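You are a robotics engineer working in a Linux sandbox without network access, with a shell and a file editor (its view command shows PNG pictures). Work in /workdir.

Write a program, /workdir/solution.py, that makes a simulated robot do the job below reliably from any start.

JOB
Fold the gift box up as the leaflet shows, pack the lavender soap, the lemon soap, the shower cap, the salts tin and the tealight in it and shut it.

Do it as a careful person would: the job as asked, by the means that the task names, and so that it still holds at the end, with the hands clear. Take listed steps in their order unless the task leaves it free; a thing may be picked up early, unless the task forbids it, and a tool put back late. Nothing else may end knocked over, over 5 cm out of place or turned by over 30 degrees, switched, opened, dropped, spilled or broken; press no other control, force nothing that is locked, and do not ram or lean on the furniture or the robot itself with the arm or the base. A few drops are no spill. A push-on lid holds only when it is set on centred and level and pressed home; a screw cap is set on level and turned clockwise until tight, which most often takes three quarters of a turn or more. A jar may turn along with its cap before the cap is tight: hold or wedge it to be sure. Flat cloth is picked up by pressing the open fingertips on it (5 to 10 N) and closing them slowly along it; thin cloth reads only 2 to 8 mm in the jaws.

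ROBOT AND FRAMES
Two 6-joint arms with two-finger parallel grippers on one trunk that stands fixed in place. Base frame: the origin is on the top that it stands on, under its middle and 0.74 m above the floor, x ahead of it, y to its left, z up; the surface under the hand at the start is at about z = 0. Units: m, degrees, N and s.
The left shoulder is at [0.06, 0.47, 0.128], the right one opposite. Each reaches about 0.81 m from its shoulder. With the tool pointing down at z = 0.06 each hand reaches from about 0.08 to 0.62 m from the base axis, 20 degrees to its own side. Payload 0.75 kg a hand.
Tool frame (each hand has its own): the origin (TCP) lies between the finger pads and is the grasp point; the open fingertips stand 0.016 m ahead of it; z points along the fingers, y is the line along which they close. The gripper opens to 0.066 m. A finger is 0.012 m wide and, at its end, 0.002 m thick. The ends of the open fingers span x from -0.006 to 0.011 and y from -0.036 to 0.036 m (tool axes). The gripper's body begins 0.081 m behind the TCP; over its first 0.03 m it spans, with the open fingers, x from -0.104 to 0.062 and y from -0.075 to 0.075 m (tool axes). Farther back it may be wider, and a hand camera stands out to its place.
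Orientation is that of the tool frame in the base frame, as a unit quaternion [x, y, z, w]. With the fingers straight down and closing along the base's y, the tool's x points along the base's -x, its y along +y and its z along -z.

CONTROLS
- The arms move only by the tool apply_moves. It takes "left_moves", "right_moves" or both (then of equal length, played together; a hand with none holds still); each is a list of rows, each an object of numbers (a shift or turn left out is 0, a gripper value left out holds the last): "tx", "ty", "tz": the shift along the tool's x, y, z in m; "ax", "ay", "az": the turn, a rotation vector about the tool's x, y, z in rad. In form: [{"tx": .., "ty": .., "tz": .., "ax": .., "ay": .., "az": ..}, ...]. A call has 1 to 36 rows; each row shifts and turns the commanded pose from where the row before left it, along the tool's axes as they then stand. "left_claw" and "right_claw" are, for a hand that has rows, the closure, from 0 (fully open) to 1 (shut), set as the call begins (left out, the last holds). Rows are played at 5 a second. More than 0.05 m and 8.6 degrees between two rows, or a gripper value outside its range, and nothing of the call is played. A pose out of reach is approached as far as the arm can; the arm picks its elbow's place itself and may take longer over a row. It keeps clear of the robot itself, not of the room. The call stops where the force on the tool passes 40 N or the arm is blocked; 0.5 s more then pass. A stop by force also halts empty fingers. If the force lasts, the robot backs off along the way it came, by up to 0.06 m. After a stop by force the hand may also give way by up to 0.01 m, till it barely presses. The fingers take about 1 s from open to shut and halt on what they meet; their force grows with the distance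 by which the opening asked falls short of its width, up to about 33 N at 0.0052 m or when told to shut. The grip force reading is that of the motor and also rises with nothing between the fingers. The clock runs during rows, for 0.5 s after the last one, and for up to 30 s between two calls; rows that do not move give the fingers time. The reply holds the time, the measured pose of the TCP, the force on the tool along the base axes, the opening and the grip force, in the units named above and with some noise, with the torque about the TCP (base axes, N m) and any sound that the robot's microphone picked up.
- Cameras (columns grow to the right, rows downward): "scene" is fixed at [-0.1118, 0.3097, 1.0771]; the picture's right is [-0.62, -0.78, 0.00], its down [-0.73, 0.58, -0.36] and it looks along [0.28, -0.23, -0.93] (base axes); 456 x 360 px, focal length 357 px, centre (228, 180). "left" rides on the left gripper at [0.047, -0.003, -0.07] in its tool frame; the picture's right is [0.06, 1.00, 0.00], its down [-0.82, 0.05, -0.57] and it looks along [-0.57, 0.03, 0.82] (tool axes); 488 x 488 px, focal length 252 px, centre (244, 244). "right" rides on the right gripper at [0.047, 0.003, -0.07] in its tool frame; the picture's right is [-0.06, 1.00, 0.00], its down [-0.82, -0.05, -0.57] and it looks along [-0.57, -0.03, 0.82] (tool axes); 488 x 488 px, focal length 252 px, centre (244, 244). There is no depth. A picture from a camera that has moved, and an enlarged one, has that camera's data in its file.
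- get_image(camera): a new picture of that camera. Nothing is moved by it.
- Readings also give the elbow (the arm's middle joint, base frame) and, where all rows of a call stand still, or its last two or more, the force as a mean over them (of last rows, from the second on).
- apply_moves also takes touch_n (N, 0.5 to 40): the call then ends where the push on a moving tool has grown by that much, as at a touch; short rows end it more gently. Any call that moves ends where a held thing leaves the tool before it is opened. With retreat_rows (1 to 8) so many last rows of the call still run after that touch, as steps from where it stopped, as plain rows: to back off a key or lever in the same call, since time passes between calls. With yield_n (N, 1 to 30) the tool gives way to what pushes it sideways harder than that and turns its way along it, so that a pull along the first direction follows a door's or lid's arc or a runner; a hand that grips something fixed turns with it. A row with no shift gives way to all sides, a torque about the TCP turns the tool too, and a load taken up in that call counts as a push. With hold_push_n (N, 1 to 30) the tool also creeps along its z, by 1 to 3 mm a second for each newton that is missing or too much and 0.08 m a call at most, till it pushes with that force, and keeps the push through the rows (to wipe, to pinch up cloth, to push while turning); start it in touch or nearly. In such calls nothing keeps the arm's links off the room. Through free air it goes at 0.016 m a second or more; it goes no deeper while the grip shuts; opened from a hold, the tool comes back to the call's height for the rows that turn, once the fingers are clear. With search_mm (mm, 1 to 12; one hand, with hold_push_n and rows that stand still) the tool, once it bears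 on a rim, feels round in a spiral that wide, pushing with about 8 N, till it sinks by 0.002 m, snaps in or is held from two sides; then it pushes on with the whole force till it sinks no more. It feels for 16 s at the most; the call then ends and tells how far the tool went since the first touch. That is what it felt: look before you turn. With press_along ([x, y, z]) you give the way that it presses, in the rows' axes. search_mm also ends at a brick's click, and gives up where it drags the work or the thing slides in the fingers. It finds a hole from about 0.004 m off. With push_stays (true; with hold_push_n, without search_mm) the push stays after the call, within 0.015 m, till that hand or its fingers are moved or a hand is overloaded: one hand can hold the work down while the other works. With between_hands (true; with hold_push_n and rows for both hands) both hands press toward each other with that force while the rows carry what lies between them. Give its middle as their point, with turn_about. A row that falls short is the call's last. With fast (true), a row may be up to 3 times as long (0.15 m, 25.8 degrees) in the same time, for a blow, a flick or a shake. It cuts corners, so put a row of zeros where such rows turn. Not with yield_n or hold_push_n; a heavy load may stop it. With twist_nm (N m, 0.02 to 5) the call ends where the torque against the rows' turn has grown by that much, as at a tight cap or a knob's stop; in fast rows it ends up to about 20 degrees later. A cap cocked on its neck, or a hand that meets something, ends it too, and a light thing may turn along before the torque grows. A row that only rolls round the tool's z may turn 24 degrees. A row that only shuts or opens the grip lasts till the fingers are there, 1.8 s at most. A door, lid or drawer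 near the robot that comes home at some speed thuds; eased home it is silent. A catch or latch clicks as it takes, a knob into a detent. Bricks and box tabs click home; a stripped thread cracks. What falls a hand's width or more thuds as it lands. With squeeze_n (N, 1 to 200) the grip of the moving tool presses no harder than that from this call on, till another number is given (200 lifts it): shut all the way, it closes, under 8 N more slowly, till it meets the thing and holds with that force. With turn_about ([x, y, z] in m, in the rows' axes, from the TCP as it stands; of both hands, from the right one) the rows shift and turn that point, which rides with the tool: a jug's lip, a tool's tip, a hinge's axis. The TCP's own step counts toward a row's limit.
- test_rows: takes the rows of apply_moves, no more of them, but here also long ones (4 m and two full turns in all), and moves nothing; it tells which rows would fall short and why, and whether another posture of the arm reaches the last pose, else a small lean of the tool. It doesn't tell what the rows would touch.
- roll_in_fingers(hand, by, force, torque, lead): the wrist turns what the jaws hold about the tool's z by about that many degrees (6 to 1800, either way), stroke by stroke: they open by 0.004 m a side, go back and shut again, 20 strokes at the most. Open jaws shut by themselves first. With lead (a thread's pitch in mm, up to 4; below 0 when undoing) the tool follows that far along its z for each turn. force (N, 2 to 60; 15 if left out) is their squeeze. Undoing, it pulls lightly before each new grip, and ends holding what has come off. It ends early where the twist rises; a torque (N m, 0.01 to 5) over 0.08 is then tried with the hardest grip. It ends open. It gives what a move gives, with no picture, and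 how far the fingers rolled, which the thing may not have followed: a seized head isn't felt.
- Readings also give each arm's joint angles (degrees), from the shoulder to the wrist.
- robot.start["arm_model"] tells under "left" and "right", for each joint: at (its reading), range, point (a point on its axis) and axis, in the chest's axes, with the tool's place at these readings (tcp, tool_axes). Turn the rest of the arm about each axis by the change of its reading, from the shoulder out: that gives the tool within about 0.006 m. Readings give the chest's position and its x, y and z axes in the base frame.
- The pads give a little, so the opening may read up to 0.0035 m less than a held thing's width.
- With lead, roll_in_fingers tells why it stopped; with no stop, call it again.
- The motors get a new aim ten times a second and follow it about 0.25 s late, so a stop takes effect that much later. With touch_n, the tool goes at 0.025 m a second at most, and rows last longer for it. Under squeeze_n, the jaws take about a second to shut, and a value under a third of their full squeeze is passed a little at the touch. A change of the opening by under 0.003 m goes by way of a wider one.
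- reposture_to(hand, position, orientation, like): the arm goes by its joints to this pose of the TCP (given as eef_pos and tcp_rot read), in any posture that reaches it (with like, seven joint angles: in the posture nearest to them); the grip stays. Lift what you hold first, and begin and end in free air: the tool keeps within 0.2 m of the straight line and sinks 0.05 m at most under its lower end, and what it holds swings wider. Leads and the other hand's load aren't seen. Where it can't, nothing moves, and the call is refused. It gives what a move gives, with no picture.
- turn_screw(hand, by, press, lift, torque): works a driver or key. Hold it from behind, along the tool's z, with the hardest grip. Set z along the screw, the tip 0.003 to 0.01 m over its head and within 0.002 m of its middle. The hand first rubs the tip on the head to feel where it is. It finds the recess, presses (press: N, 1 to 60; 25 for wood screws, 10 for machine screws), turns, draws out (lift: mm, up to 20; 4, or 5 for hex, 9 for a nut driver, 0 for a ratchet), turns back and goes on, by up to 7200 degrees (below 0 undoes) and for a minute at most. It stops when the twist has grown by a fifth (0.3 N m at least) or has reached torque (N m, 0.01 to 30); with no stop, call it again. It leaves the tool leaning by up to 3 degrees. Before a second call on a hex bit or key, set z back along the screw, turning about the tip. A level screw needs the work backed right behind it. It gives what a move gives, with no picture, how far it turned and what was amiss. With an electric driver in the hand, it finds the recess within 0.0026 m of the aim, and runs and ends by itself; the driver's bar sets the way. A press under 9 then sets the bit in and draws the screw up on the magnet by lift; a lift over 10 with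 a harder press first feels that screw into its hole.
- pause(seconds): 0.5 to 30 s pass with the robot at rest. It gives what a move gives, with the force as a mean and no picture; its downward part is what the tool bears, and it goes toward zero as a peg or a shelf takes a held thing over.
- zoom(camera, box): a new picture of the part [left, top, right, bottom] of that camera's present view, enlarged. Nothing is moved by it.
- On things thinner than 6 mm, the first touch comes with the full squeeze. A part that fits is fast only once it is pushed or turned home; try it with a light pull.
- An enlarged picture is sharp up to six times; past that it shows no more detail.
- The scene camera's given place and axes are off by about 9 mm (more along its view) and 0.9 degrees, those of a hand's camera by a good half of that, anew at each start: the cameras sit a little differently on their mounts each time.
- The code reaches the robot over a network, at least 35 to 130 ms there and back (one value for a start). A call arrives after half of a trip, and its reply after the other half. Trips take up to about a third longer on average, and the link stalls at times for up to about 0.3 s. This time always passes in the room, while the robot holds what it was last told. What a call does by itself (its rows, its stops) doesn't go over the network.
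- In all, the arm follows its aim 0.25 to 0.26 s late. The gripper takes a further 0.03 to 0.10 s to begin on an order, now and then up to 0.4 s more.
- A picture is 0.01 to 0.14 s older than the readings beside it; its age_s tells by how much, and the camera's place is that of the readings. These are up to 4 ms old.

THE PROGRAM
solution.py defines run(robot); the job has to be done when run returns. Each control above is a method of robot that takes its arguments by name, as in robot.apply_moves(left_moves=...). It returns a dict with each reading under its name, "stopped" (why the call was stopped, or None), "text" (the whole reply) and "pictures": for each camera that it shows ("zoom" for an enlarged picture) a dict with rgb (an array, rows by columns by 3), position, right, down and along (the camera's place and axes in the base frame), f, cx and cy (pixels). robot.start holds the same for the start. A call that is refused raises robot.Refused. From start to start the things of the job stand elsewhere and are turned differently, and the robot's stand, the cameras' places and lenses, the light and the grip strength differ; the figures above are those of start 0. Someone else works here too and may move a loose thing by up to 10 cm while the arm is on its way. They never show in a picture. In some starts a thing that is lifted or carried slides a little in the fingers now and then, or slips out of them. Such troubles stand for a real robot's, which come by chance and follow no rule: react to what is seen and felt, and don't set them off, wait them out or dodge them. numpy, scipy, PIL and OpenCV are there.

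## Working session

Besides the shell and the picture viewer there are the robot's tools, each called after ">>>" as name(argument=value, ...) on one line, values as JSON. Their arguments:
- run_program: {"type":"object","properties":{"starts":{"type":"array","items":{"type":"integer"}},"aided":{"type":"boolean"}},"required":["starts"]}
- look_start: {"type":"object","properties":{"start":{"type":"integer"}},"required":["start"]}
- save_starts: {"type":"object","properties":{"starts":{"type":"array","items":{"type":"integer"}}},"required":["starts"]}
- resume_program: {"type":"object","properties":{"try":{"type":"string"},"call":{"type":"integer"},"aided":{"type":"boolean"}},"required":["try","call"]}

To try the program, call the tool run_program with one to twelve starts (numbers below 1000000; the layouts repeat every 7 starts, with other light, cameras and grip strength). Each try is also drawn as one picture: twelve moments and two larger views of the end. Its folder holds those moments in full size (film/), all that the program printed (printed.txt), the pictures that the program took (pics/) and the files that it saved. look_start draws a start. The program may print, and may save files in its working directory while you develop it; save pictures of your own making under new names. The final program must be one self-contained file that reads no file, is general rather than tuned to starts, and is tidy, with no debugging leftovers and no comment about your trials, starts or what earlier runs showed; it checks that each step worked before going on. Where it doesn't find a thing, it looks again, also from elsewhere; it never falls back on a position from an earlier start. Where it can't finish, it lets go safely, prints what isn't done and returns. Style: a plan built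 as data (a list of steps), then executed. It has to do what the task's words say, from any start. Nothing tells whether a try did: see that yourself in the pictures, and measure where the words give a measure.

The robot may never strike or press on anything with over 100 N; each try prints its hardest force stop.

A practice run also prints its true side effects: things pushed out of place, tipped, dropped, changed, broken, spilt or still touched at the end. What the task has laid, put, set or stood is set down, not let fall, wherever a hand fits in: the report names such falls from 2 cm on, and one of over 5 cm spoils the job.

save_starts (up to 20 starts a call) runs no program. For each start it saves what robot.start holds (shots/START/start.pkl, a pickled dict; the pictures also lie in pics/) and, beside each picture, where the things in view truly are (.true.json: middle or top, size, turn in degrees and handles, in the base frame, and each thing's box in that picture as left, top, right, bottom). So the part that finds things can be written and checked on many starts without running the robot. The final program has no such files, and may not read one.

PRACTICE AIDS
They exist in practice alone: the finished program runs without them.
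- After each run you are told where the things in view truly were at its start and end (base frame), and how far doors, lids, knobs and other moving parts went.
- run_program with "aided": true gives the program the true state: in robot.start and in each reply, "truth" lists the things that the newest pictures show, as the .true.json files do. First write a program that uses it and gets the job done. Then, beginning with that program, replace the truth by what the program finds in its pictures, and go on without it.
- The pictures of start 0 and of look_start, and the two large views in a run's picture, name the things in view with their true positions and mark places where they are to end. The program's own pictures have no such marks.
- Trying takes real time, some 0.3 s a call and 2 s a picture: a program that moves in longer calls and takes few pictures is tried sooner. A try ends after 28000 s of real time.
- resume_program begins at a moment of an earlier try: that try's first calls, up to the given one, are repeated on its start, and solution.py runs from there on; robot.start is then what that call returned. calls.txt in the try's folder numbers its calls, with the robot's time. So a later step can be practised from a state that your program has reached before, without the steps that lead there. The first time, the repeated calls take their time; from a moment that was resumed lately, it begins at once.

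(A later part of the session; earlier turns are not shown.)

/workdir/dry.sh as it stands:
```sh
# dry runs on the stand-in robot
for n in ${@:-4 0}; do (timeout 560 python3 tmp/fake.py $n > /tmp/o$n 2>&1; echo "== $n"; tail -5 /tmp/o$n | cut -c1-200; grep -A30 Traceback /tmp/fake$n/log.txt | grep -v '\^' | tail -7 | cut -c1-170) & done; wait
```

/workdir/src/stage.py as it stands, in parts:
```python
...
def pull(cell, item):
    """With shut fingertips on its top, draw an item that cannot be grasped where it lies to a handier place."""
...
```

```bash
cd /workdir
cat > sum.sh <<'E'
# summary of the newest run (or run $1)
r=${1:-$(ls runs | tail -1 | cut -d_ -f1)}
for d in runs/${r}_*; do echo "== $d $(grep PART $d/log.txt | tail -1 | cut -d' ' -f2-7) slides $(grep -c SLIDE $d/log.txt) grasps $(grep -c GRASP $d/log.txt) search $(grep -c SEARCH $d/log.txt)"
grep -e RESULT -e '!!!' $d/log.txt | sed 's/RESULT //;s/~[0-9.]*//;s/ OK//;s/ear/e/' | cut -c1-110 | uniq -c | sed 's/^ *1 //;s/^ *//' | tr '\n' '|'; echo; done
E
```

```text
(no output)
```

>>> run_program(starts=[0,1,2,3,4,5,6], aided=true)

```text
start 0: the program ran to its end; ended at 449 s after 194 calls; force stops 1, the hardest at 43 N; side effects: welcome back is still touched; welcome right front ear is still touched; picture: runs/080_start0/film.png
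truly, at the start (base frame, m): gift box middle [0.054, 0.174, 0.002], turned 177.0 degrees; lavender soap middle [-0.007, -0.293, 0.01], turned -89.0 degrees; gift box inside top [0.054, 0.172, 0.003], turned 177.0 degrees; lemon soap middle [0.235, -0.161, 0.01], turned 27.0 degrees; shower cap middle [0.214, -0.365, 0.009], turned -2.0 degrees; salts tin middle [0.139, -0.264, 0.01], turned -96.0 degrees; tealight middle [0.06, -0.262, 0.009], turned -76.0 degrees; leaflet middle [0.428, 0.255, 0.133], turned -89.0 degrees; socket cup middle [0.32, -0.11, 0.018], turned -98.0 degrees; gift box left front ear middle [0.187, 0.285, 0.002], turned to -0.0 degrees (shut 90.0, open 0.0); gift box left lid wing middle [0.161, -0.066, 0.002], turned to 0.0 degrees (shut 90.0, open 0.0); gift box lid flap middle [0.038, -0.166, 0.002], turned to 0.0 degrees (shut 90.0, open 0.0); gift box inner wall middle [0.062, 0.351, 0.002], turned to -0.0 degrees (shut 90.0, open 0.0); gift box wall top middle [0.061, 0.322, 0.002], turned to -0.0 degrees (shut 90.0, open 0.0)
truly, at the end (base frame, m): gift box middle [0.091, 0.24, 0.002], turned 168.0 degrees; lavender soap middle [-0.007, -0.293, 0.01], turned -89.0 degrees; gift box inside top [0.091, 0.238, 0.003], turned 168.0 degrees; shower cap middle [0.214, -0.365, 0.009], turned -2.0 degrees; salts tin middle [0.139, -0.264, 0.01], turned -96.0 degrees; tealight middle [0.06, -0.262, 0.009], turned -76.0 degrees; gift box right back ear middle [-0.049, 0.154, 0.027], turned to -33.7 degrees (shut 90.0, open 0.0); gift box left back ear middle [0.146, 0.137, 0.031], turned to 87.8 degrees (shut 90.0, open 0.0); gift box back wall middle [0.067, 0.124, 0.002], turned to -0.0 degrees (shut 90.0, open 0.0); gift box right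 lid wing middle [-0.072, 0.034, 0.002], turned to 0.2 degrees (shut 90.0, open 0.0); gift box left lid wing middle [0.158, -0.014, 0.002], turned to 0.2 degrees (shut 90.0, open 0.0); gift box lid middle [0.044, 0.014, 0.002], turned to 0.0 degrees (shut 90.0, open 0.0); gift box left side middle [0.193, 0.219, 0.028], turned to 84.4 degrees (shut 90.0, open 0.0); gift box right side middle [-0.011, 0.261, 0.028], turned to 85.2 degrees (shut 90.0, open 0.0); gift box lid flap middle [0.022, -0.093, 0.002], turned to 0.1 degrees (shut 90.0, open 0.0); gift box left front ear middle [0.183, 0.313, 0.031], turned to 86.5 degrees (shut 90.0, open 0.0)
truly, parts that move: gift box left front ear turns from 90 (shut) to 0 (open) degrees: -0 at the start, -14.8 to 151.9 on the way, 86.5 at the end; gift box left lid wing turns from 90 (shut) to 0 (open) degrees: 0 at the start, 0 to 0.2 on the way, 0.2 at the end; gift box lid flap turns from 90 (shut) to 0 (open) degrees: 0 at the start, 0 to 0.1 on the way, 0.1 at the end; gift box inner wall turns from 90 (shut) to 0 (open) degrees: -0 at the start, -0 to -0 on the way, -0 at the end; gift box wall top turns from 90 (shut) to 0 (open) degrees: -0 at the start, -0 to -0 on the way, 0 at the end; gift box left side turns from 90 (shut) to 0 (open) degrees: 0 at the start, 0 to 141.8 on the way, 84.4 at the end; gift box front wall turns from 90 (shut) to 0 (open) degrees: -0 at the start, -0 to 0.1 on the way, 0 at the end; gift box left back ear turns from 90 (shut) to 0 (open) degrees: 0 at the start, -14.8 to 163.7 on the way, 87.8 at the end
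fold both sides up: stopped in row 7 (left hand): the force on the tool passed its limit at 43 N (the readings are from after the stop); the commanded pose is now the measured one
turn the four ears in: a pose was out of reach
Stopped (a pose was out of reach). Not done: turn the four ears in; stand the front wall up and roll it over; fold the lid's wings and flap up; pack the five items; raise the back wall; shut the lid.

start 1: the program ran to its end; ended at 497 s after 246 calls; force stops 1, the hardest at 45 N; side effects: none; picture: runs/080_start1/film.png
truly, at the start (base frame, m): gift box middle [0.151, -0.222, 0.002], turned 4.0 degrees; lavender soap middle [0.271, 0.378, 0.01], turned 110.0 degrees; gift box inside top [0.15, -0.22, 0.003], turned 4.0 degrees; lemon soap middle [0.108, 0.326, 0.01], turned -141.0 degrees; shower cap middle [0.199, 0.511, 0.009], turned 153.0 degrees; tealight middle [0.241, 0.302, 0.009], turned 86.0 degrees; gift box right front ear middle [0.287, -0.33, 0.002], turned to -0.0 degrees (shut 90.0, open 0.0); gift box inner wall middle [0.163, -0.399, 0.002], turned to -0.0 degrees (shut 90.0, open 0.0); gift box wall top middle [0.161, -0.37, 0.002], turned to -0.0 degrees (shut 90.0, open 0.0); gift box front wall middle [0.159, -0.34, 0.002], turned to -0.0 degrees (shut 90.0, open 0.0); gift box right side middle [0.278, -0.213, 0.002], turned to 0.0 degrees (shut 90.0, open 0.0); gift box lid flap middle [0.126, 0.117, 0.002], turned to 0.0 degrees (shut 90.0, open 0.0); gift box left front ear middle [0.031, -0.348, 0.002], turned to -0.0 degrees (shut 90.0, open 0.0); gift box right lid wing middle [0.251, 0.02, 0.002], turned to 0.0 degrees (shut 90.0, open 0.0); gift box right back ear middle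 [0.27, -0.096, 0.002], turned to 0.0 degrees (shut 90.0, open 0.0)
truly, at the end (base frame, m): gift box middle [0.213, -0.142, 0.002], turned 4.0 degrees; lavender soap middle [0.271, 0.378, 0.01], turned 110.0 degrees; gift box inside top [0.212, -0.14, 0.003], turned 4.0 degrees; shower cap middle [0.199, 0.511, 0.009], turned 153.0 degrees; tealight middle [0.241, 0.302, 0.009], turned 86.0 degrees; gift box inner wall middle [0.226, -0.319, 0.002], turned to -0.0 degrees (shut 90.0, open 0.0); gift box right front ear middle [0.336, -0.25, 0.026], turned to -14.9 degrees (shut 90.0, open 0.0); gift box wall top middle [0.223, -0.29, 0.002], turned to -0.0 degrees (shut 90.0, open 0.0); gift box front wall middle [0.221, -0.26, 0.002], turned to 0.2 degrees (shut 90.0, open 0.0); gift box left front ear middle [0.106, -0.266, 0.026], turned to -16.7 degrees (shut 90.0, open 0.0); gift box lid flap middle [0.188, 0.197, 0.002], turned to 0.1 degrees (shut 90.0, open 0.0); gift box right side middle [0.32, -0.134, 0.027], turned to 76.4 degrees (shut 90.0, open 0.0)
truly, parts that move: gift box right front ear turns from 90 (shut) to 0 (open) degrees: -0 at the start, -39.9 to -0 on the way, -14.9 at the end; gift box inner wall turns from 90 (shut) to 0 (open) degrees: -0 at the start, -0 to -0 on the way, -0 at the end; gift box wall top turns from 90 (shut) to 0 (open) degrees: -0 at the start, -0 to -0 on the way, -0 at the end; gift box front wall turns from 90 (shut) to 0 (open) degrees: -0 at the start, -0 to 0.3 on the way, 0.2 at the end; gift box right side turns from 90 (shut) to 0 (open) degrees: 0 at the start, 0 to 149.7 on the way, 76.4 at the end; gift box lid flap turns from 90 (shut) to 0 (open) degrees: 0 at the start, 0 to 0.1 on the way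, 0.1 at the end; gift box left front ear turns from 90 (shut) to 0 (open) degrees: -0 at the start, -42.9 to -0 on the way, -16.7 at the end; gift box right lid wing turns from 90 (shut) to 0 (open) degrees: 0 at the start, 0 to 0.1 on the way, 0.1 at the end
turn the four ears in: stopped in row 7 (right hand): the force on the tool passed its limit at 45 N (the readings are from after the stop); the commanded pose is now the measured one
turn the four ears in: a pose was out of reach
turn the four ears in: a pose was out of reach
turn the four ears in: a pose was out of reach
turn the four ears in: a pose was out of reach
turn the four ears in: a pose was out of reach
turn the four ears in: a pose was out of reach
turn the four ears in: a pose was out of reach
Stopped (it did not work in 6 more tries). Not done: turn the four ears in; stand the front wall up and roll it over; fold the lid's wings and flap up; pack the five items; raise the back wall; shut the lid.

start 2: the program ran to its end; ended at 1232 s after 584 calls; force stops 0; side effects: welcome right back ear is still touched; picture: runs/080_start2/film.png
truly, at the start (base frame, m): gift box middle [0.076, 0.246, 0.002], turned 147.0 degrees; lavender soap middle [0.069, -0.32, 0.01], turned -84.0 degrees; gift box inside top [0.075, 0.245, 0.003], turned 147.0 degrees; lemon soap middle [0.124, -0.169, 0.01], turned 20.0 degrees; shower cap middle [0.216, -0.44, 0.009], turned -2.0 degrees; salts tin middle [0.205, -0.09, 0.01], turned -101.0 degrees; tealight middle [0.041, -0.141, 0.009], turned -80.0 degrees; socket cup middle [0.32, -0.11, 0.018], turned -98.0 degrees; gift box left back ear middle [0.121, 0.078, 0.002], turned to 0.0 degrees (shut 90.0, open 0.0); gift box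 left side middle [0.184, 0.177, 0.002], turned to 0.0 degrees (shut 90.0, open 0.0); gift box left lid wing middle [0.049, -0.015, 0.002], turned to 0.0 degrees (shut 90.0, open 0.0); leaflet middle [0.457, 0.246, 0.133], turned -92.0 degrees; gift box left front ear middle [0.247, 0.276, 0.002], turned to -0.0 degrees (shut 90.0, open 0.0); gift box back wall middle [0.012, 0.147, 0.002], turned to -0.0 degrees (shut 90.0, open 0.0); gift box lid middle [-0.048, 0.051, 0.002], turned to -0.0 degrees (shut 90.0, open 0.0); gift box front wall middle [0.14, 0.346, 0.002], turned to -0.0 degrees (shut 90.0, open 0.0)
truly, at the end (base frame, m): gift box middle [0.229, 0.022, 0.002], turned 142.0 degrees; lavender soap middle [0.247, -0.039, 0.013], turned -38.0 degrees; gift box inside top [0.228, 0.021, 0.003], turned 142.0 degrees; lemon soap middle [0.161, 0.004, 0.013], turned -37.0 degrees; shower cap middle [0.288, 0.01, 0.012], turned -37.0 degrees; salts tin middle [0.233, 0.059, 0.013], turned -122.0 degrees; tealight middle [0.194, 0.084, 0.012], turned -118.0 degrees; leaflet middle [0.459, 0.248, 0.133], turned -91.0 degrees; gift box left lid wing middle [0.161, -0.222, 0.026], turned to 89.7 degrees (shut 90.0, open 0.0); gift box right front ear middle [0.189, 0.182, 0.026], turned to -62.9 degrees (shut 90.0, open 0.0); gift box lid flap middle [0.025, -0.238, 0.025], turned to 53.8 degrees (shut 90.0, open 0.0); gift box wall top middle [0.284, 0.092, 0.055], turned to 79.0 degrees (shut 90.0, open 0.0)
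truly, parts that move: gift box left back ear turns from 90 (shut) to 0 (open) degrees: 0 at the start, -12.9 to 164.8 on the way, 86.8 at the end; gift box left side turns from 90 (shut) to 0 (open) degrees: 0 at the start, 0 to 140.9 on the way, 88.6 at the end; gift box left lid wing turns from 90 (shut) to 0 (open) degrees: 0 at the start, 0 to 156.9 on the way, 89.7 at the end; gift box left front ear turns from 90 (shut) to 0 (open) degrees: -0 at the start, -13 to 151.7 on the way, 89.6 at the end; gift box back wall turns from 90 (shut) to 0 (open) degrees: -0 at the start, -0.2 to 57.4 on the way, 1.3 at the end; gift box lid turns from 90 (shut) to 0 (open) degrees: -0 at the start, -1.5 to 3.8 on the way, 0.2 at the end; gift box front wall turns from 90 (shut) to 0 (open) degrees: -0 at the start, -0 to 90.7 on the way, 89.5 at the end; gift box inner wall turns from 90 (shut) to 0 (open) degrees: -0 at the start, -0 to 100.2 on the way, 100.1 at the end
fold the lid's wings and flap up: the box has moved
shut the lid: there is no room for the fingers
shut the lid: there is no room for the fingers
shut the lid: there is no room for the fingers
shut the lid: there is no room for the fingers
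shut the lid: there is no room for the fingers
shut the lid: there is no room for the fingers
Stopped (it did not work in 6 more tries). Not done: shut the lid.

start 3: the program ran to its end; ended at 1317 s after 643 calls; force stops 1, the hardest at 42 N; side effects: none; picture: runs/080_start3/film.png
truly, at the start (base frame, m): gift box middle [0.202, -0.157, 0.002], turned -30.0 degrees; lavender soap middle [0.126, 0.351, 0.01], turned 108.0 degrees; gift box inside top [0.203, -0.155, 0.003], turned -30.0 degrees; lemon soap middle [0.159, 0.256, 0.01], turned -164.0 degrees; shower cap middle [0.273, 0.477, 0.009], turned 134.0 degrees; salts tin middle [0.063, 0.103, 0.01], turned 71.0 degrees; tealight middle [0.319, 0.234, 0.009], turned 76.0 degrees; gift box lid middle [0.318, 0.043, 0.002], turned to 0.0 degrees (shut 90.0, open 0.0); gift box back wall middle [0.262, -0.055, 0.002], turned to -0.0 degrees (shut 90.0, open 0.0); gift box left lid wing middle [0.218, 0.105, 0.002], turned to 0.0 degrees (shut 90.0, open 0.0); gift box right lid wing middle [0.422, -0.013, 0.002], turned to 0.0 degrees (shut 90.0, open 0.0); gift box left back ear middle [0.151, 0.009, 0.002], turned to 0.0 degrees (shut 90.0, open 0.0); gift box lid flap middle [0.373, 0.137, 0.002], turned to 0.0 degrees (shut 90.0, open 0.0); gift box right back ear middle [0.372, -0.12, 0.002], turned to 0.0 degrees (shut 90.0, open 0.0); gift box left side middle [0.091, -0.092, 0.002], turned to 0.0 degrees (shut 90.0, open 0.0); gift box right side middle [0.313, -0.221, 0.002], turned to 0.0 degrees (shut 90.0, open 0.0)
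truly, at the end (base frame, m): gift box middle [0.165, -0.059, 0.003], turned -1.0 degrees; tealight middle [0.235, -0.085, 0.014], turned 30.0 degrees; gift box wall top middle [0.164, -0.146, 0.058], turned to 85.0 degrees (shut 90.0, open 0.0); gift box inner wall middle [0.164, -0.143, 0.032], turned to 94.2 degrees (shut 90.0, open 0.0)
truly, parts that move: gift box lid turns from 90 (shut) to 0 (open) degrees: 0 at the start, -1.2 to 91 on the way, 55.3 at the end; gift box back wall turns from 90 (shut) to 0 (open) degrees: -0 at the start, -0 to 90.5 on the way, 87.9 at the end; gift box left lid wing turns from 90 (shut) to 0 (open) degrees: 0 at the start, 0 to 150.2 on the way, 88.6 at the end; gift box right lid wing turns from 90 (shut) to 0 (open) degrees: 0 at the start, 0 to 157.2 on the way, 90 at the end; gift box left back ear turns from 90 (shut) to 0 (open) degrees: 0 at the start, -47.2 to 0.1 on the way, -18 at the end; gift box lid flap turns from 90 (shut) to 0 (open) degrees: 0 at the start, 0 to 100.4 on the way, 23.4 at the end; gift box right back ear turns from 90 (shut) to 0 (open) degrees: 0 at the start, -31.3 to 163.3 on the way, 88.4 at the end; gift box left side turns from 90 (shut) to 0 (open) degrees: 0 at the start, 0 to 151.5 on the way, 76.4 at the end
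stand the front wall up and roll it over: stopped in row 6 (right hand): the force on the tool passed its limit at 42 N (the readings are from after the stop); the commanded pose is now the measured one
pack the five items: the lavender soap does not stay put
shut the lid: there is no room for the fingers
shut the lid: there is no room for the fingers
shut the lid: there is no room for the fingers
shut the lid: there is no room for the fingers
shut the lid: there is no room for the fingers
shut the lid: there is no room for the fingers
Stopped (it did not work in 6 more tries). Not done: shut the lid.

start 4: the program ran to its end; ended at 971 s after 443 calls; force stops 0; side effects: none; picture: runs/080_start4/film.png
truly, at the start (base frame, m): gift box middle [0.229, -0.203, 0.002], turned -8.0 degrees; lavender soap middle [0.191, 0.353, 0.01], turned 120.0 degrees; gift box inside top [0.229, -0.201, 0.003], turned -8.0 degrees; lemon soap middle [0.132, 0.243, 0.01], turned -162.0 degrees; shower cap middle [0.236, 0.468, 0.009], turned -178.0 degrees; salts tin middle [0.221, 0.24, 0.01], turned 62.0 degrees; tealight middle [0.394, 0.271, 0.009], turned 116.0 degrees; gift box right front ear middle [0.339, -0.337, 0.002], turned to -0.0 degrees (shut 90.0, open 0.0); gift box inner wall middle [0.204, -0.379, 0.002], turned to -0.0 degrees (shut 90.0, open 0.0); gift box wall top middle [0.208, -0.35, 0.002], turned to -0.0 degrees (shut 90.0, open 0.0); gift box front wall middle [0.212, -0.32, 0.002], turned to -0.0 degrees (shut 90.0, open 0.0); gift box right side middle [0.355, -0.221, 0.002], turned to 0.0 degrees (shut 90.0, open 0.0); gift box left front ear middle [0.085, -0.301, 0.002], turned to -0.0 degrees (shut 90.0, open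 0.0); gift box right back ear middle [0.372, -0.105, 0.002], turned to 0.0 degrees (shut 90.0, open 0.0)
truly, at the end (base frame, m): gift box middle [0.148, -0.287, 0.002], turned -12.0 degrees; lavender soap middle [0.106, -0.256, 0.013], turned -177.0 degrees; gift box inside top [0.149, -0.285, 0.003], turned -12.0 degrees; lemon soap middle [0.196, -0.258, 0.013], turned 168.0 degrees; shower cap middle [0.095, -0.335, 0.012], turned -4.0 degrees; salts tin middle [0.162, -0.342, 0.013], turned 27.0 degrees; tealight middle [0.208, -0.326, 0.012], turned 115.0 degrees; gift box wall top middle [0.13, -0.374, 0.055], turned to 81.5 degrees (shut 90.0, open 0.0); gift box right side middle [0.248, -0.307, 0.028], turned to 88.8 degrees (shut 90.0, open 0.0); gift box front wall middle [0.13, -0.377, 0.028], turned to 89.5 degrees (shut 90.0, open 0.0); gift box inner wall middle [0.131, -0.37, 0.029], turned to 97.6 degrees (shut 90.0, open 0.0); gift box right back ear middle [0.237, -0.215, 0.029], turned to 90.1 degrees (shut 90.0, open 0.0); gift box right lid wing middle [0.284, -0.115, 0.103], turned to 87.3 degrees (shut 90.0, open 0.0); gift box left side middle [0.049, -0.266, 0.028], turned to 89.3 degrees (shut 90.0, open 0.0); gift box back wall middle [0.171, -0.176, 0.017], turned to 36.4 degrees (shut 90.0, open 0.0); gift box left back ear middle [0.095, -0.186, 0.028], turned to 90.1 degrees (shut 90.0, open 0.0)
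truly, parts that move: gift box right front ear turns from 90 (shut) to 0 (open) degrees: -0 at the start, -27.9 to 152.1 on the way, 89.6 at the end; gift box inner wall turns from 90 (shut) to 0 (open) degrees: -0 at the start, -0 to 100.3 on the way, 97.6 at the end; gift box wall top turns from 90 (shut) to 0 (open) degrees: -0 at the start, -0 to 98.1 on the way, 81.5 at the end; gift box front wall turns from 90 (shut) to 0 (open) degrees: -0 at the start, -0 to 90.5 on the way, 89.5 at the end; gift box right side turns from 90 (shut) to 0 (open) degrees: 0 at the start, 0 to 146.6 on the way, 88.8 at the end; gift box left front ear turns from 90 (shut) to 0 (open) degrees: -0 at the start, -34.1 to 151.6 on the way, 89.6 at the end; gift box right back ear turns from 90 (shut) to 0 (open) degrees: 0 at the start, -27.9 to 163.3 on the way, 90.1 at the end; gift box lid flap turns from 90 (shut) to 0 (open) degrees: 0 at the start, 0 to 119 on the way, 61.9 at the end
The box is folded, packed and shut.

start 5: the program ran to its end; ended at 877 s after 418 calls; force stops 7, the hardest at 56 N; side effects: none; picture: runs/080_start5/film.png
truly, at the start (base frame, m): gift box middle [0.124, 0.208, 0.002], turned 151.0 degrees; lavender soap middle [0.123, -0.231, 0.01], turned -55.0 degrees; gift box inside top [0.123, 0.206, 0.003], turned 151.0 degrees; lemon soap middle [0.263, -0.229, 0.01], turned -5.0 degrees; shower cap middle [0.236, -0.352, 0.009], turned 2.0 degrees; salts tin middle [0.196, -0.109, 0.01], turned -120.0 degrees; tealight middle [0.018, -0.215, 0.009], turned -128.0 degrees; socket cup middle [0.32, -0.11, 0.018], turned -98.0 degrees; gift box left back ear middle [0.179, 0.043, 0.002], turned to 0.0 degrees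 (shut 90.0, open 0.0); gift box left side middle [0.236, 0.146, 0.002], turned to 0.0 degrees (shut 90.0, open 0.0); gift box left lid wing middle [0.113, -0.055, 0.002], turned to 0.0 degrees (shut 90.0, open 0.0); leaflet middle [0.462, 0.185, 0.133], turned -82.0 degrees; gift box back wall middle [0.067, 0.104, 0.002], turned to -0.0 degrees (shut 90.0, open 0.0); gift box left front ear middle [0.293, 0.249, 0.002], turned to -0.0 degrees (shut 90.0, open 0.0); gift box lid middle [0.012, 0.005, 0.002], turned to 0.0 degrees (shut 90.0, open 0.0); gift box lid flap middle [-0.04, -0.09, 0.002], turned to 0.0 degrees (shut 90.0, open 0.0)
truly, at the end (base frame, m): gift box middle [0.184, -0.077, 0.002], turned 160.0 degrees; lavender soap middle [0.328, -0.448, 0.01], turned 1.0 degrees; gift box inside top [0.184, -0.078, 0.003], turned 160.0 degrees; lemon soap middle [0.408, -0.19, 0.01], turned 0.0 degrees; shower cap middle [0.327, -0.367, 0.009], turned 1.0 degrees; salts tin middle [0.449, -0.269, 0.01], turned -149.0 degrees; tealight middle [0.37, -0.27, 0.009], turned -171.0 degrees; gift box left lid wing middle [0.216, -0.337, 0.002], turned to 0.7 degrees (shut 90.0, open 0.0); gift box lid flap middle [0.069, -0.396, 0.002], turned to 0.5 degrees (shut 90.0, open 0.0); gift box lid middle [0.106, -0.294, 0.002], turned to -0.0 degrees (shut 90.0, open 0.0); gift box left back ear middle [0.226, -0.186, 0.032], turned to 87.8 degrees (shut 90.0, open 0.0); leaflet middle [0.471, 0.183, 0.133], turned -83.0 degrees; gift box back wall middle [0.144, -0.188, 0.002], turned to -0.0 degrees (shut 90.0, open 0.0); gift box left side middle [0.283, -0.112, 0.028], turned to 82.4 degrees (shut 90.0, open 0.0); socket cup middle [0.32, -0.11, 0.018], turned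 -98.0 degrees
truly, parts that move: gift box left back ear turns from 90 (shut) to 0 (open) degrees: 0 at the start, -12 to 162.9 on the way, 87.8 at the end; gift box left side turns from 90 (shut) to 0 (open) degrees: 0 at the start, 0 to 140.4 on the way, 82.4 at the end; gift box left lid wing turns from 90 (shut) to 0 (open) degrees: 0 at the start, 0 to 0.9 on the way, 0.7 at the end; gift box back wall turns from 90 (shut) to 0 (open) degrees: -0 at the start, -0.3 to 0.3 on the way, -0 at the end; gift box left front ear turns from 90 (shut) to 0 (open) degrees: -0 at the start, -12 to 151.5 on the way, 87 at the end; gift box lid turns from 90 (shut) to 0 (open) degrees: 0 at the start, -0.1 to 0 on the way, -0 at the end; gift box lid flap turns from 90 (shut) to 0 (open) degrees: 0 at the start, 0 to 0.6 on the way, 0.5 at the end; gift box inner wall turns from 90 (shut) to 0 (open) degrees: -0 at the start, -0 to 118.8 on the way, 68 at the end
fold both sides up: stopped in row 12 (left hand): the force on the tool passed its limit at 40 N (the readings are from after the stop); the commanded pose is now the measured one
stand the front wall up and roll it over: stopped in row 4 (left hand): the force on the tool passed its limit at 51 N (the readings are from after the stop); the commanded pose is now the measured one
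stand the front wall up and roll it over: stopped in row 4 (left hand): the force on the tool passed its limit at 52 N (the readings are from after the stop); the commanded pose is now the measured one
stand the front wall up and roll it over: stopped in row 4 (left hand): the force on the tool passed its limit at 50 N (the readings are from after the stop); the commanded pose is now the measured one
stand the front wall up and roll it over: stopped in row 4 (left hand): the force on the tool passed its limit at 56 N (the readings are from after the stop); the commanded pose is now the measured one
stand the front wall up and roll it over: stopped in row 4 (left hand): the force on the tool passed its limit at 50 N (the readings are from after the stop); the commanded pose is now the measured one
stand the front wall up and roll it over: stopped in row 4 (left hand): the force on the tool passed its limit at 54 N (the readings are from after the stop); the commanded pose is now the measured one
Stopped (it did not work in 6 more tries). Not done: stand the front wall up and roll it over; fold the lid's wings and flap up; pack the five items; raise the back wall; shut the lid.

start 6: the program ran to its end; ended at 380 s after 154 calls; force stops 0; side effects: none; picture: runs/080_start6/film.png
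truly, at the start (base frame, m): gift box middle [0.168, -0.202, 0.002], turned 2.0 degrees; lavender soap middle [0.171, 0.356, 0.01], turned 118.0 degrees; gift box inside top [0.168, -0.2, 0.003], turned 2.0 degrees; lemon soap middle [0.089, 0.291, 0.01], turned 177.0 degrees; shower cap middle [0.256, 0.416, 0.009], turned 179.0 degrees; salts tin middle [0.187, 0.232, 0.01], turned 62.0 degrees; tealight middle [0.293, 0.212, 0.009], turned 121.0 degrees; gift box right front ear middle [0.3, -0.315, 0.002], turned to -0.0 degrees (shut 90.0, open 0.0); gift box inner wall middle [0.174, -0.379, 0.002], turned to -0.0 degrees (shut 90.0, open 0.0); gift box wall top middle [0.173, -0.35, 0.002], turned to -0.0 degrees (shut 90.0, open 0.0); gift box front wall middle [0.172, -0.32, 0.002], turned to -0.0 degrees (shut 90.0, open 0.0); gift box right side middle [0.296, -0.198, 0.002], turned to 0.0 degrees (shut 90.0, open 0.0); gift box left front ear middle [0.044, -0.323, 0.002], turned to -0.0 degrees (shut 90.0, open 0.0); gift box lid flap middle [0.157, 0.138, 0.002], turned to 0.0 degrees (shut 90.0, open 0.0)
truly, at the end (base frame, m): gift box middle [0.164, -0.186, 0.002], turned 2.0 degrees; lavender soap middle [0.171, 0.356, 0.01], turned 118.0 degrees; gift box inside top [0.164, -0.185, 0.003], turned 2.0 degrees; lemon soap middle [0.089, 0.291, 0.01], turned 177.0 degrees; shower cap middle [0.256, 0.416, 0.009], turned 179.0 degrees; salts tin middle [0.187, 0.232, 0.01], turned 62.0 degrees; tealight middle [0.293, 0.212, 0.009], turned 121.0 degrees; gift box right front ear middle [0.277, -0.3, 0.028], turned to -12.3 degrees (shut 90.0, open 0.0); gift box inner wall middle [0.17, -0.364, 0.002], turned to -0.0 degrees (shut 90.0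, open 0.0); gift box wall top middle [0.169, -0.334, 0.002], turned to 0.0 degrees (shut 90.0, open 0.0); gift box front wall middle [0.168, -0.305, 0.002], turned to 0.0 degrees (shut 90.0, open 0.0); gift box right side middle [0.267, -0.183, 0.028], turned to 86.7 degrees (shut 90.0, open 0.0); gift box left front ear middle [0.049, -0.301, 0.03], turned to -40.1 degrees (shut 90.0, open 0.0); gift box left side middle [0.065, -0.189, 0.028], turned to 94.8 degrees (shut 90.0, open 0.0); gift box lid flap middle [0.153, 0.153, 0.002], turned to 0.0 degrees (shut 90.0, open 0.0)
truly, parts that move: gift box right front ear turns from 90 (shut) to 0 (open) degrees: -0 at the start, -27.9 to -0 on the way, -12.3 at the end; gift box inner wall turns from 90 (shut) to 0 (open) degrees: -0 at the start, -0 to -0 on the way, -0 at the end; gift box wall top turns from 90 (shut) to 0 (open) degrees: -0 at the start, -0 to -0 on the way, 0 at the end; gift box front wall turns from 90 (shut) to 0 (open) degrees: -0 at the start, -0 to 0.1 on the way, 0 at the end; gift box right side turns from 90 (shut) to 0 (open) degrees: 0 at the start, 0 to 146.7 on the way, 86.7 at the end; gift box left front ear turns from 90 (shut) to 0 (open) degrees: -0 at the start, -70.9 to -0 on the way, -40.1 at the end; gift box lid flap turns from 90 (shut) to 0 (open) degrees: 0 at the start, 0 to 0 on the way, 0 at the end; gift box right lid wing turns from 90 (shut) to 0 (open) degrees: 0 at the start, 0 to 0 on the way, 0 at the end
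fold both sides up: a pose was out of reach
Stopped (it did not work in 6 more tries). Not done: fold both sides up; turn the four ears in; stand the front wall up and roll it over; fold the lid's wings and flap up; pack the five items; raise the back wall; shut the lid.
```

```bash
cd /workdir; sh sum.sh
```

```text
== runs/080_start0 back ear+ 188 t442 real483 left slides 3 grasps 0 search 0
side- 84.1 84.3|!!! fold both sides up: stopped in row 7 (left hand): the force on the tool passed its limit at 43 N (the read|side+ 0.7 0.1 NOT DONE|side+ 78.7 92.2 NOT DONE|side+ 93.4 93.0|back e- 88.9 87.8|front e- 87.5 87.1|front e+ 93.3 -34.5|!!! turn the four es in: a pose was out of reach|!!! Stopped (a pose was out of reach). Not done: turn the four es in; stand the front wall up and roll it over|
== runs/080_start1 front ear- 236 t471 real528 right slides 1 grasps 1 search 0
side+ 88.2 88.8|side- 89.3 89.3|front e+ 94.3 -14.8|back e+ 85.0 -18.5|!!! turn the four es in: stopped in row 7 (right hand): the force on the tool passed its limit at 45 N (the re|front e- -17.1 -16.2 NOT DONE|!!! turn the four es in: a pose was out of reach|front e- -17.6 -16.6 NOT DONE|!!! turn the four es in: a pose was out of reach|front e- -17.7 -16.6 NOT DONE|!!! turn the four es in: a pose was out of reach|front e- -17.6 -16.6 NOT DONE|!!! turn the four es in: a pose was out of reach|front e- -17.7 -16.6 NOT DONE|!!! turn the four es in: a pose was out of reach|front e- -17.6 -16.6 NOT DONE|!!! turn the four es in: a pose was out of reach|front e- -17.7 -16.7 NOT DONE|!!! turn the four es in: a pose was out of reach|front e- -17.7 -16.7 NOT DONE|!!! Stopped (it did not work in 6 more tries). Not done: turn the four es in; stand the front wall up and roll|
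== runs/080_start2 lid 555 t1167 real1237 right box slides 7 grasps 12 search 0
side+ 90.9 91.7|side- 83.4 83.7|front e- 87.4 87.2|back e- 88.0 88.3|front e+ 94.3 -30.3|back e+ 85.2 -77.5|front e+ 93.9 -30.2|front 95.2 89.5|!!! fold the lid's wings and flap up: the box has moved|wing+ 94.4 95.1|wing- 93.3 93.0|flap 55.7 53.8|back 19.8 21.7|lid 108.4 0.2 NOT DONE|6 !!! shut the lid: there is no room for the fingers|!!! Stopped (it did not work in 6 more tries). Not done: shut the lid.|
== runs/080_start3 lid 618 t1266 real1205 left box slides 4 grasps 9 search 8
side+ 87.1 87.7|side- 89.1 89.9|back e- 85.0 -24.2|front e- 92.9 -24.3|front e+ 87.3 87.6|back e+ 57.0 56.4 NOT DONE|back e+ 87.9 87.7|!!! stand the front wall up and roll it over: stopped in row 6 (right hand): the force on the tool passed its |front 1.3 0.9 NOT DONE|front 94.6 89.5|flap 55.9 54.3|wing+ 93.1 93.1|wing- 90.9 88.8|!!! pack the five items: the lavender soap does not stay put|back 16.9 19.5|lid 55.5 61.7 NOT DONE|6 !!! shut the lid: there is no room for the fingers|!!! Stopped (it did not work in 6 more tries). Not done: shut the lid.|
== runs/080_start4 lid 422 t915 real883 left box slides 3 grasps 8 search 0
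side+ 86.3 87.0|side- 90.5 88.1|front e+ 87.1 87.2|back e+ 88.0 87.9|front e- 86.4 87.0|back e- 89.1 89.1|front 90.5 89.5|flap 56.4 54.8|wing+ 87.3 87.5|wing- 97.8 95.9|back 19.8 0.0|lid 92.3 4.4|!!! The box is folded, packed and shut.|
== runs/080_start5 front 406 t848 real857 left box slides 4 grasps 6 search 0
side- 84.2 83.4|!!! fold both sides up: stopped in row 12 (left hand): the force on the tool passed its limit at 40 N (the rea|side+ 87.3 76.1|front e- 87.2 87.1|front e+ 88.4 87.7|back e- 88.1 87.8|back e+ 85.0 -83.2|front 49.9 52.2 NOT DONE|!!! stand the front wall up and roll it over: stopped in row 4 (left hand): the force on the tool passed its l|front 49.5 52.4 NOT DONE|!!! stand the front wall up and roll it over: stopped in row 4 (left hand): the force on the tool passed its l|front 48.8 52.5 NOT DONE|!!! stand the front wall up and roll it over: stopped in row 4 (left hand): the force on the tool passed its l|front 49.2 52.5 NOT DONE|!!! stand the front wall up and roll it over: stopped in row 4 (left hand): the force on the tool passed its l|front 49.5 52.5 NOT DONE|!!! stand the front wall up and roll it over: stopped in row 4 (left hand): the force on the tool passed its l|front 49.4 52.5 NOT DONE|!!! stand the front wall up and roll it over: stopped in row 4 (left hand): the force on the tool passed its l|front 49.1 52.6 NOT DONE|!!! Stopped (it did not work in 6 more tries). Not done: stand the front wall up and roll it over; fold the li|
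== runs/080_start6 side- 143 t341 real357 right box slides 0 grasps 0 search 0
side+ 86.6 87.0|!!! fold both sides up: a pose was out of reach|side- 106.9 92.7 NOT DONE|side- 109.0 94.8 NOT DONE|side- 100.5 94.8 NOT DONE|side- 104.9 94.8 NOT DONE|side- 105.1 94.8 NOT DONE|side- 104.7 94.8 NOT DONE|!!! Stopped (it did not work in 6 more tries). Not done: fold both sides up; turn the four es in; stand the fr|
```

```bash
cd /workdir; wc -l src/*.py final.py; ls runs | tail -20
```

```text
    92 src/arm.py
   183 src/belief.py
    64 src/body.py
    89 src/card.py
   185 src/cell.py
    98 src/dev.py
   157 src/find.py
    42 src/ground.py
    31 src/item.py
   242 src/jobs.py
   157 src/kin.py
   158 src/motion.py
   203 src/ops.py
    74 src/plan.py
   299 src/stage.py
   153 src/view.py
  2129 final.py
  4356 total
077_start3
077_start4
077_start5
077_start6
077_start7
078_start0
078_start1
078_start2
078_start3
078_start4
078_start5
078_start6
079_start1
080_start0
080_start1
080_start2
080_start3
080_start4
080_start5
080_start6
```

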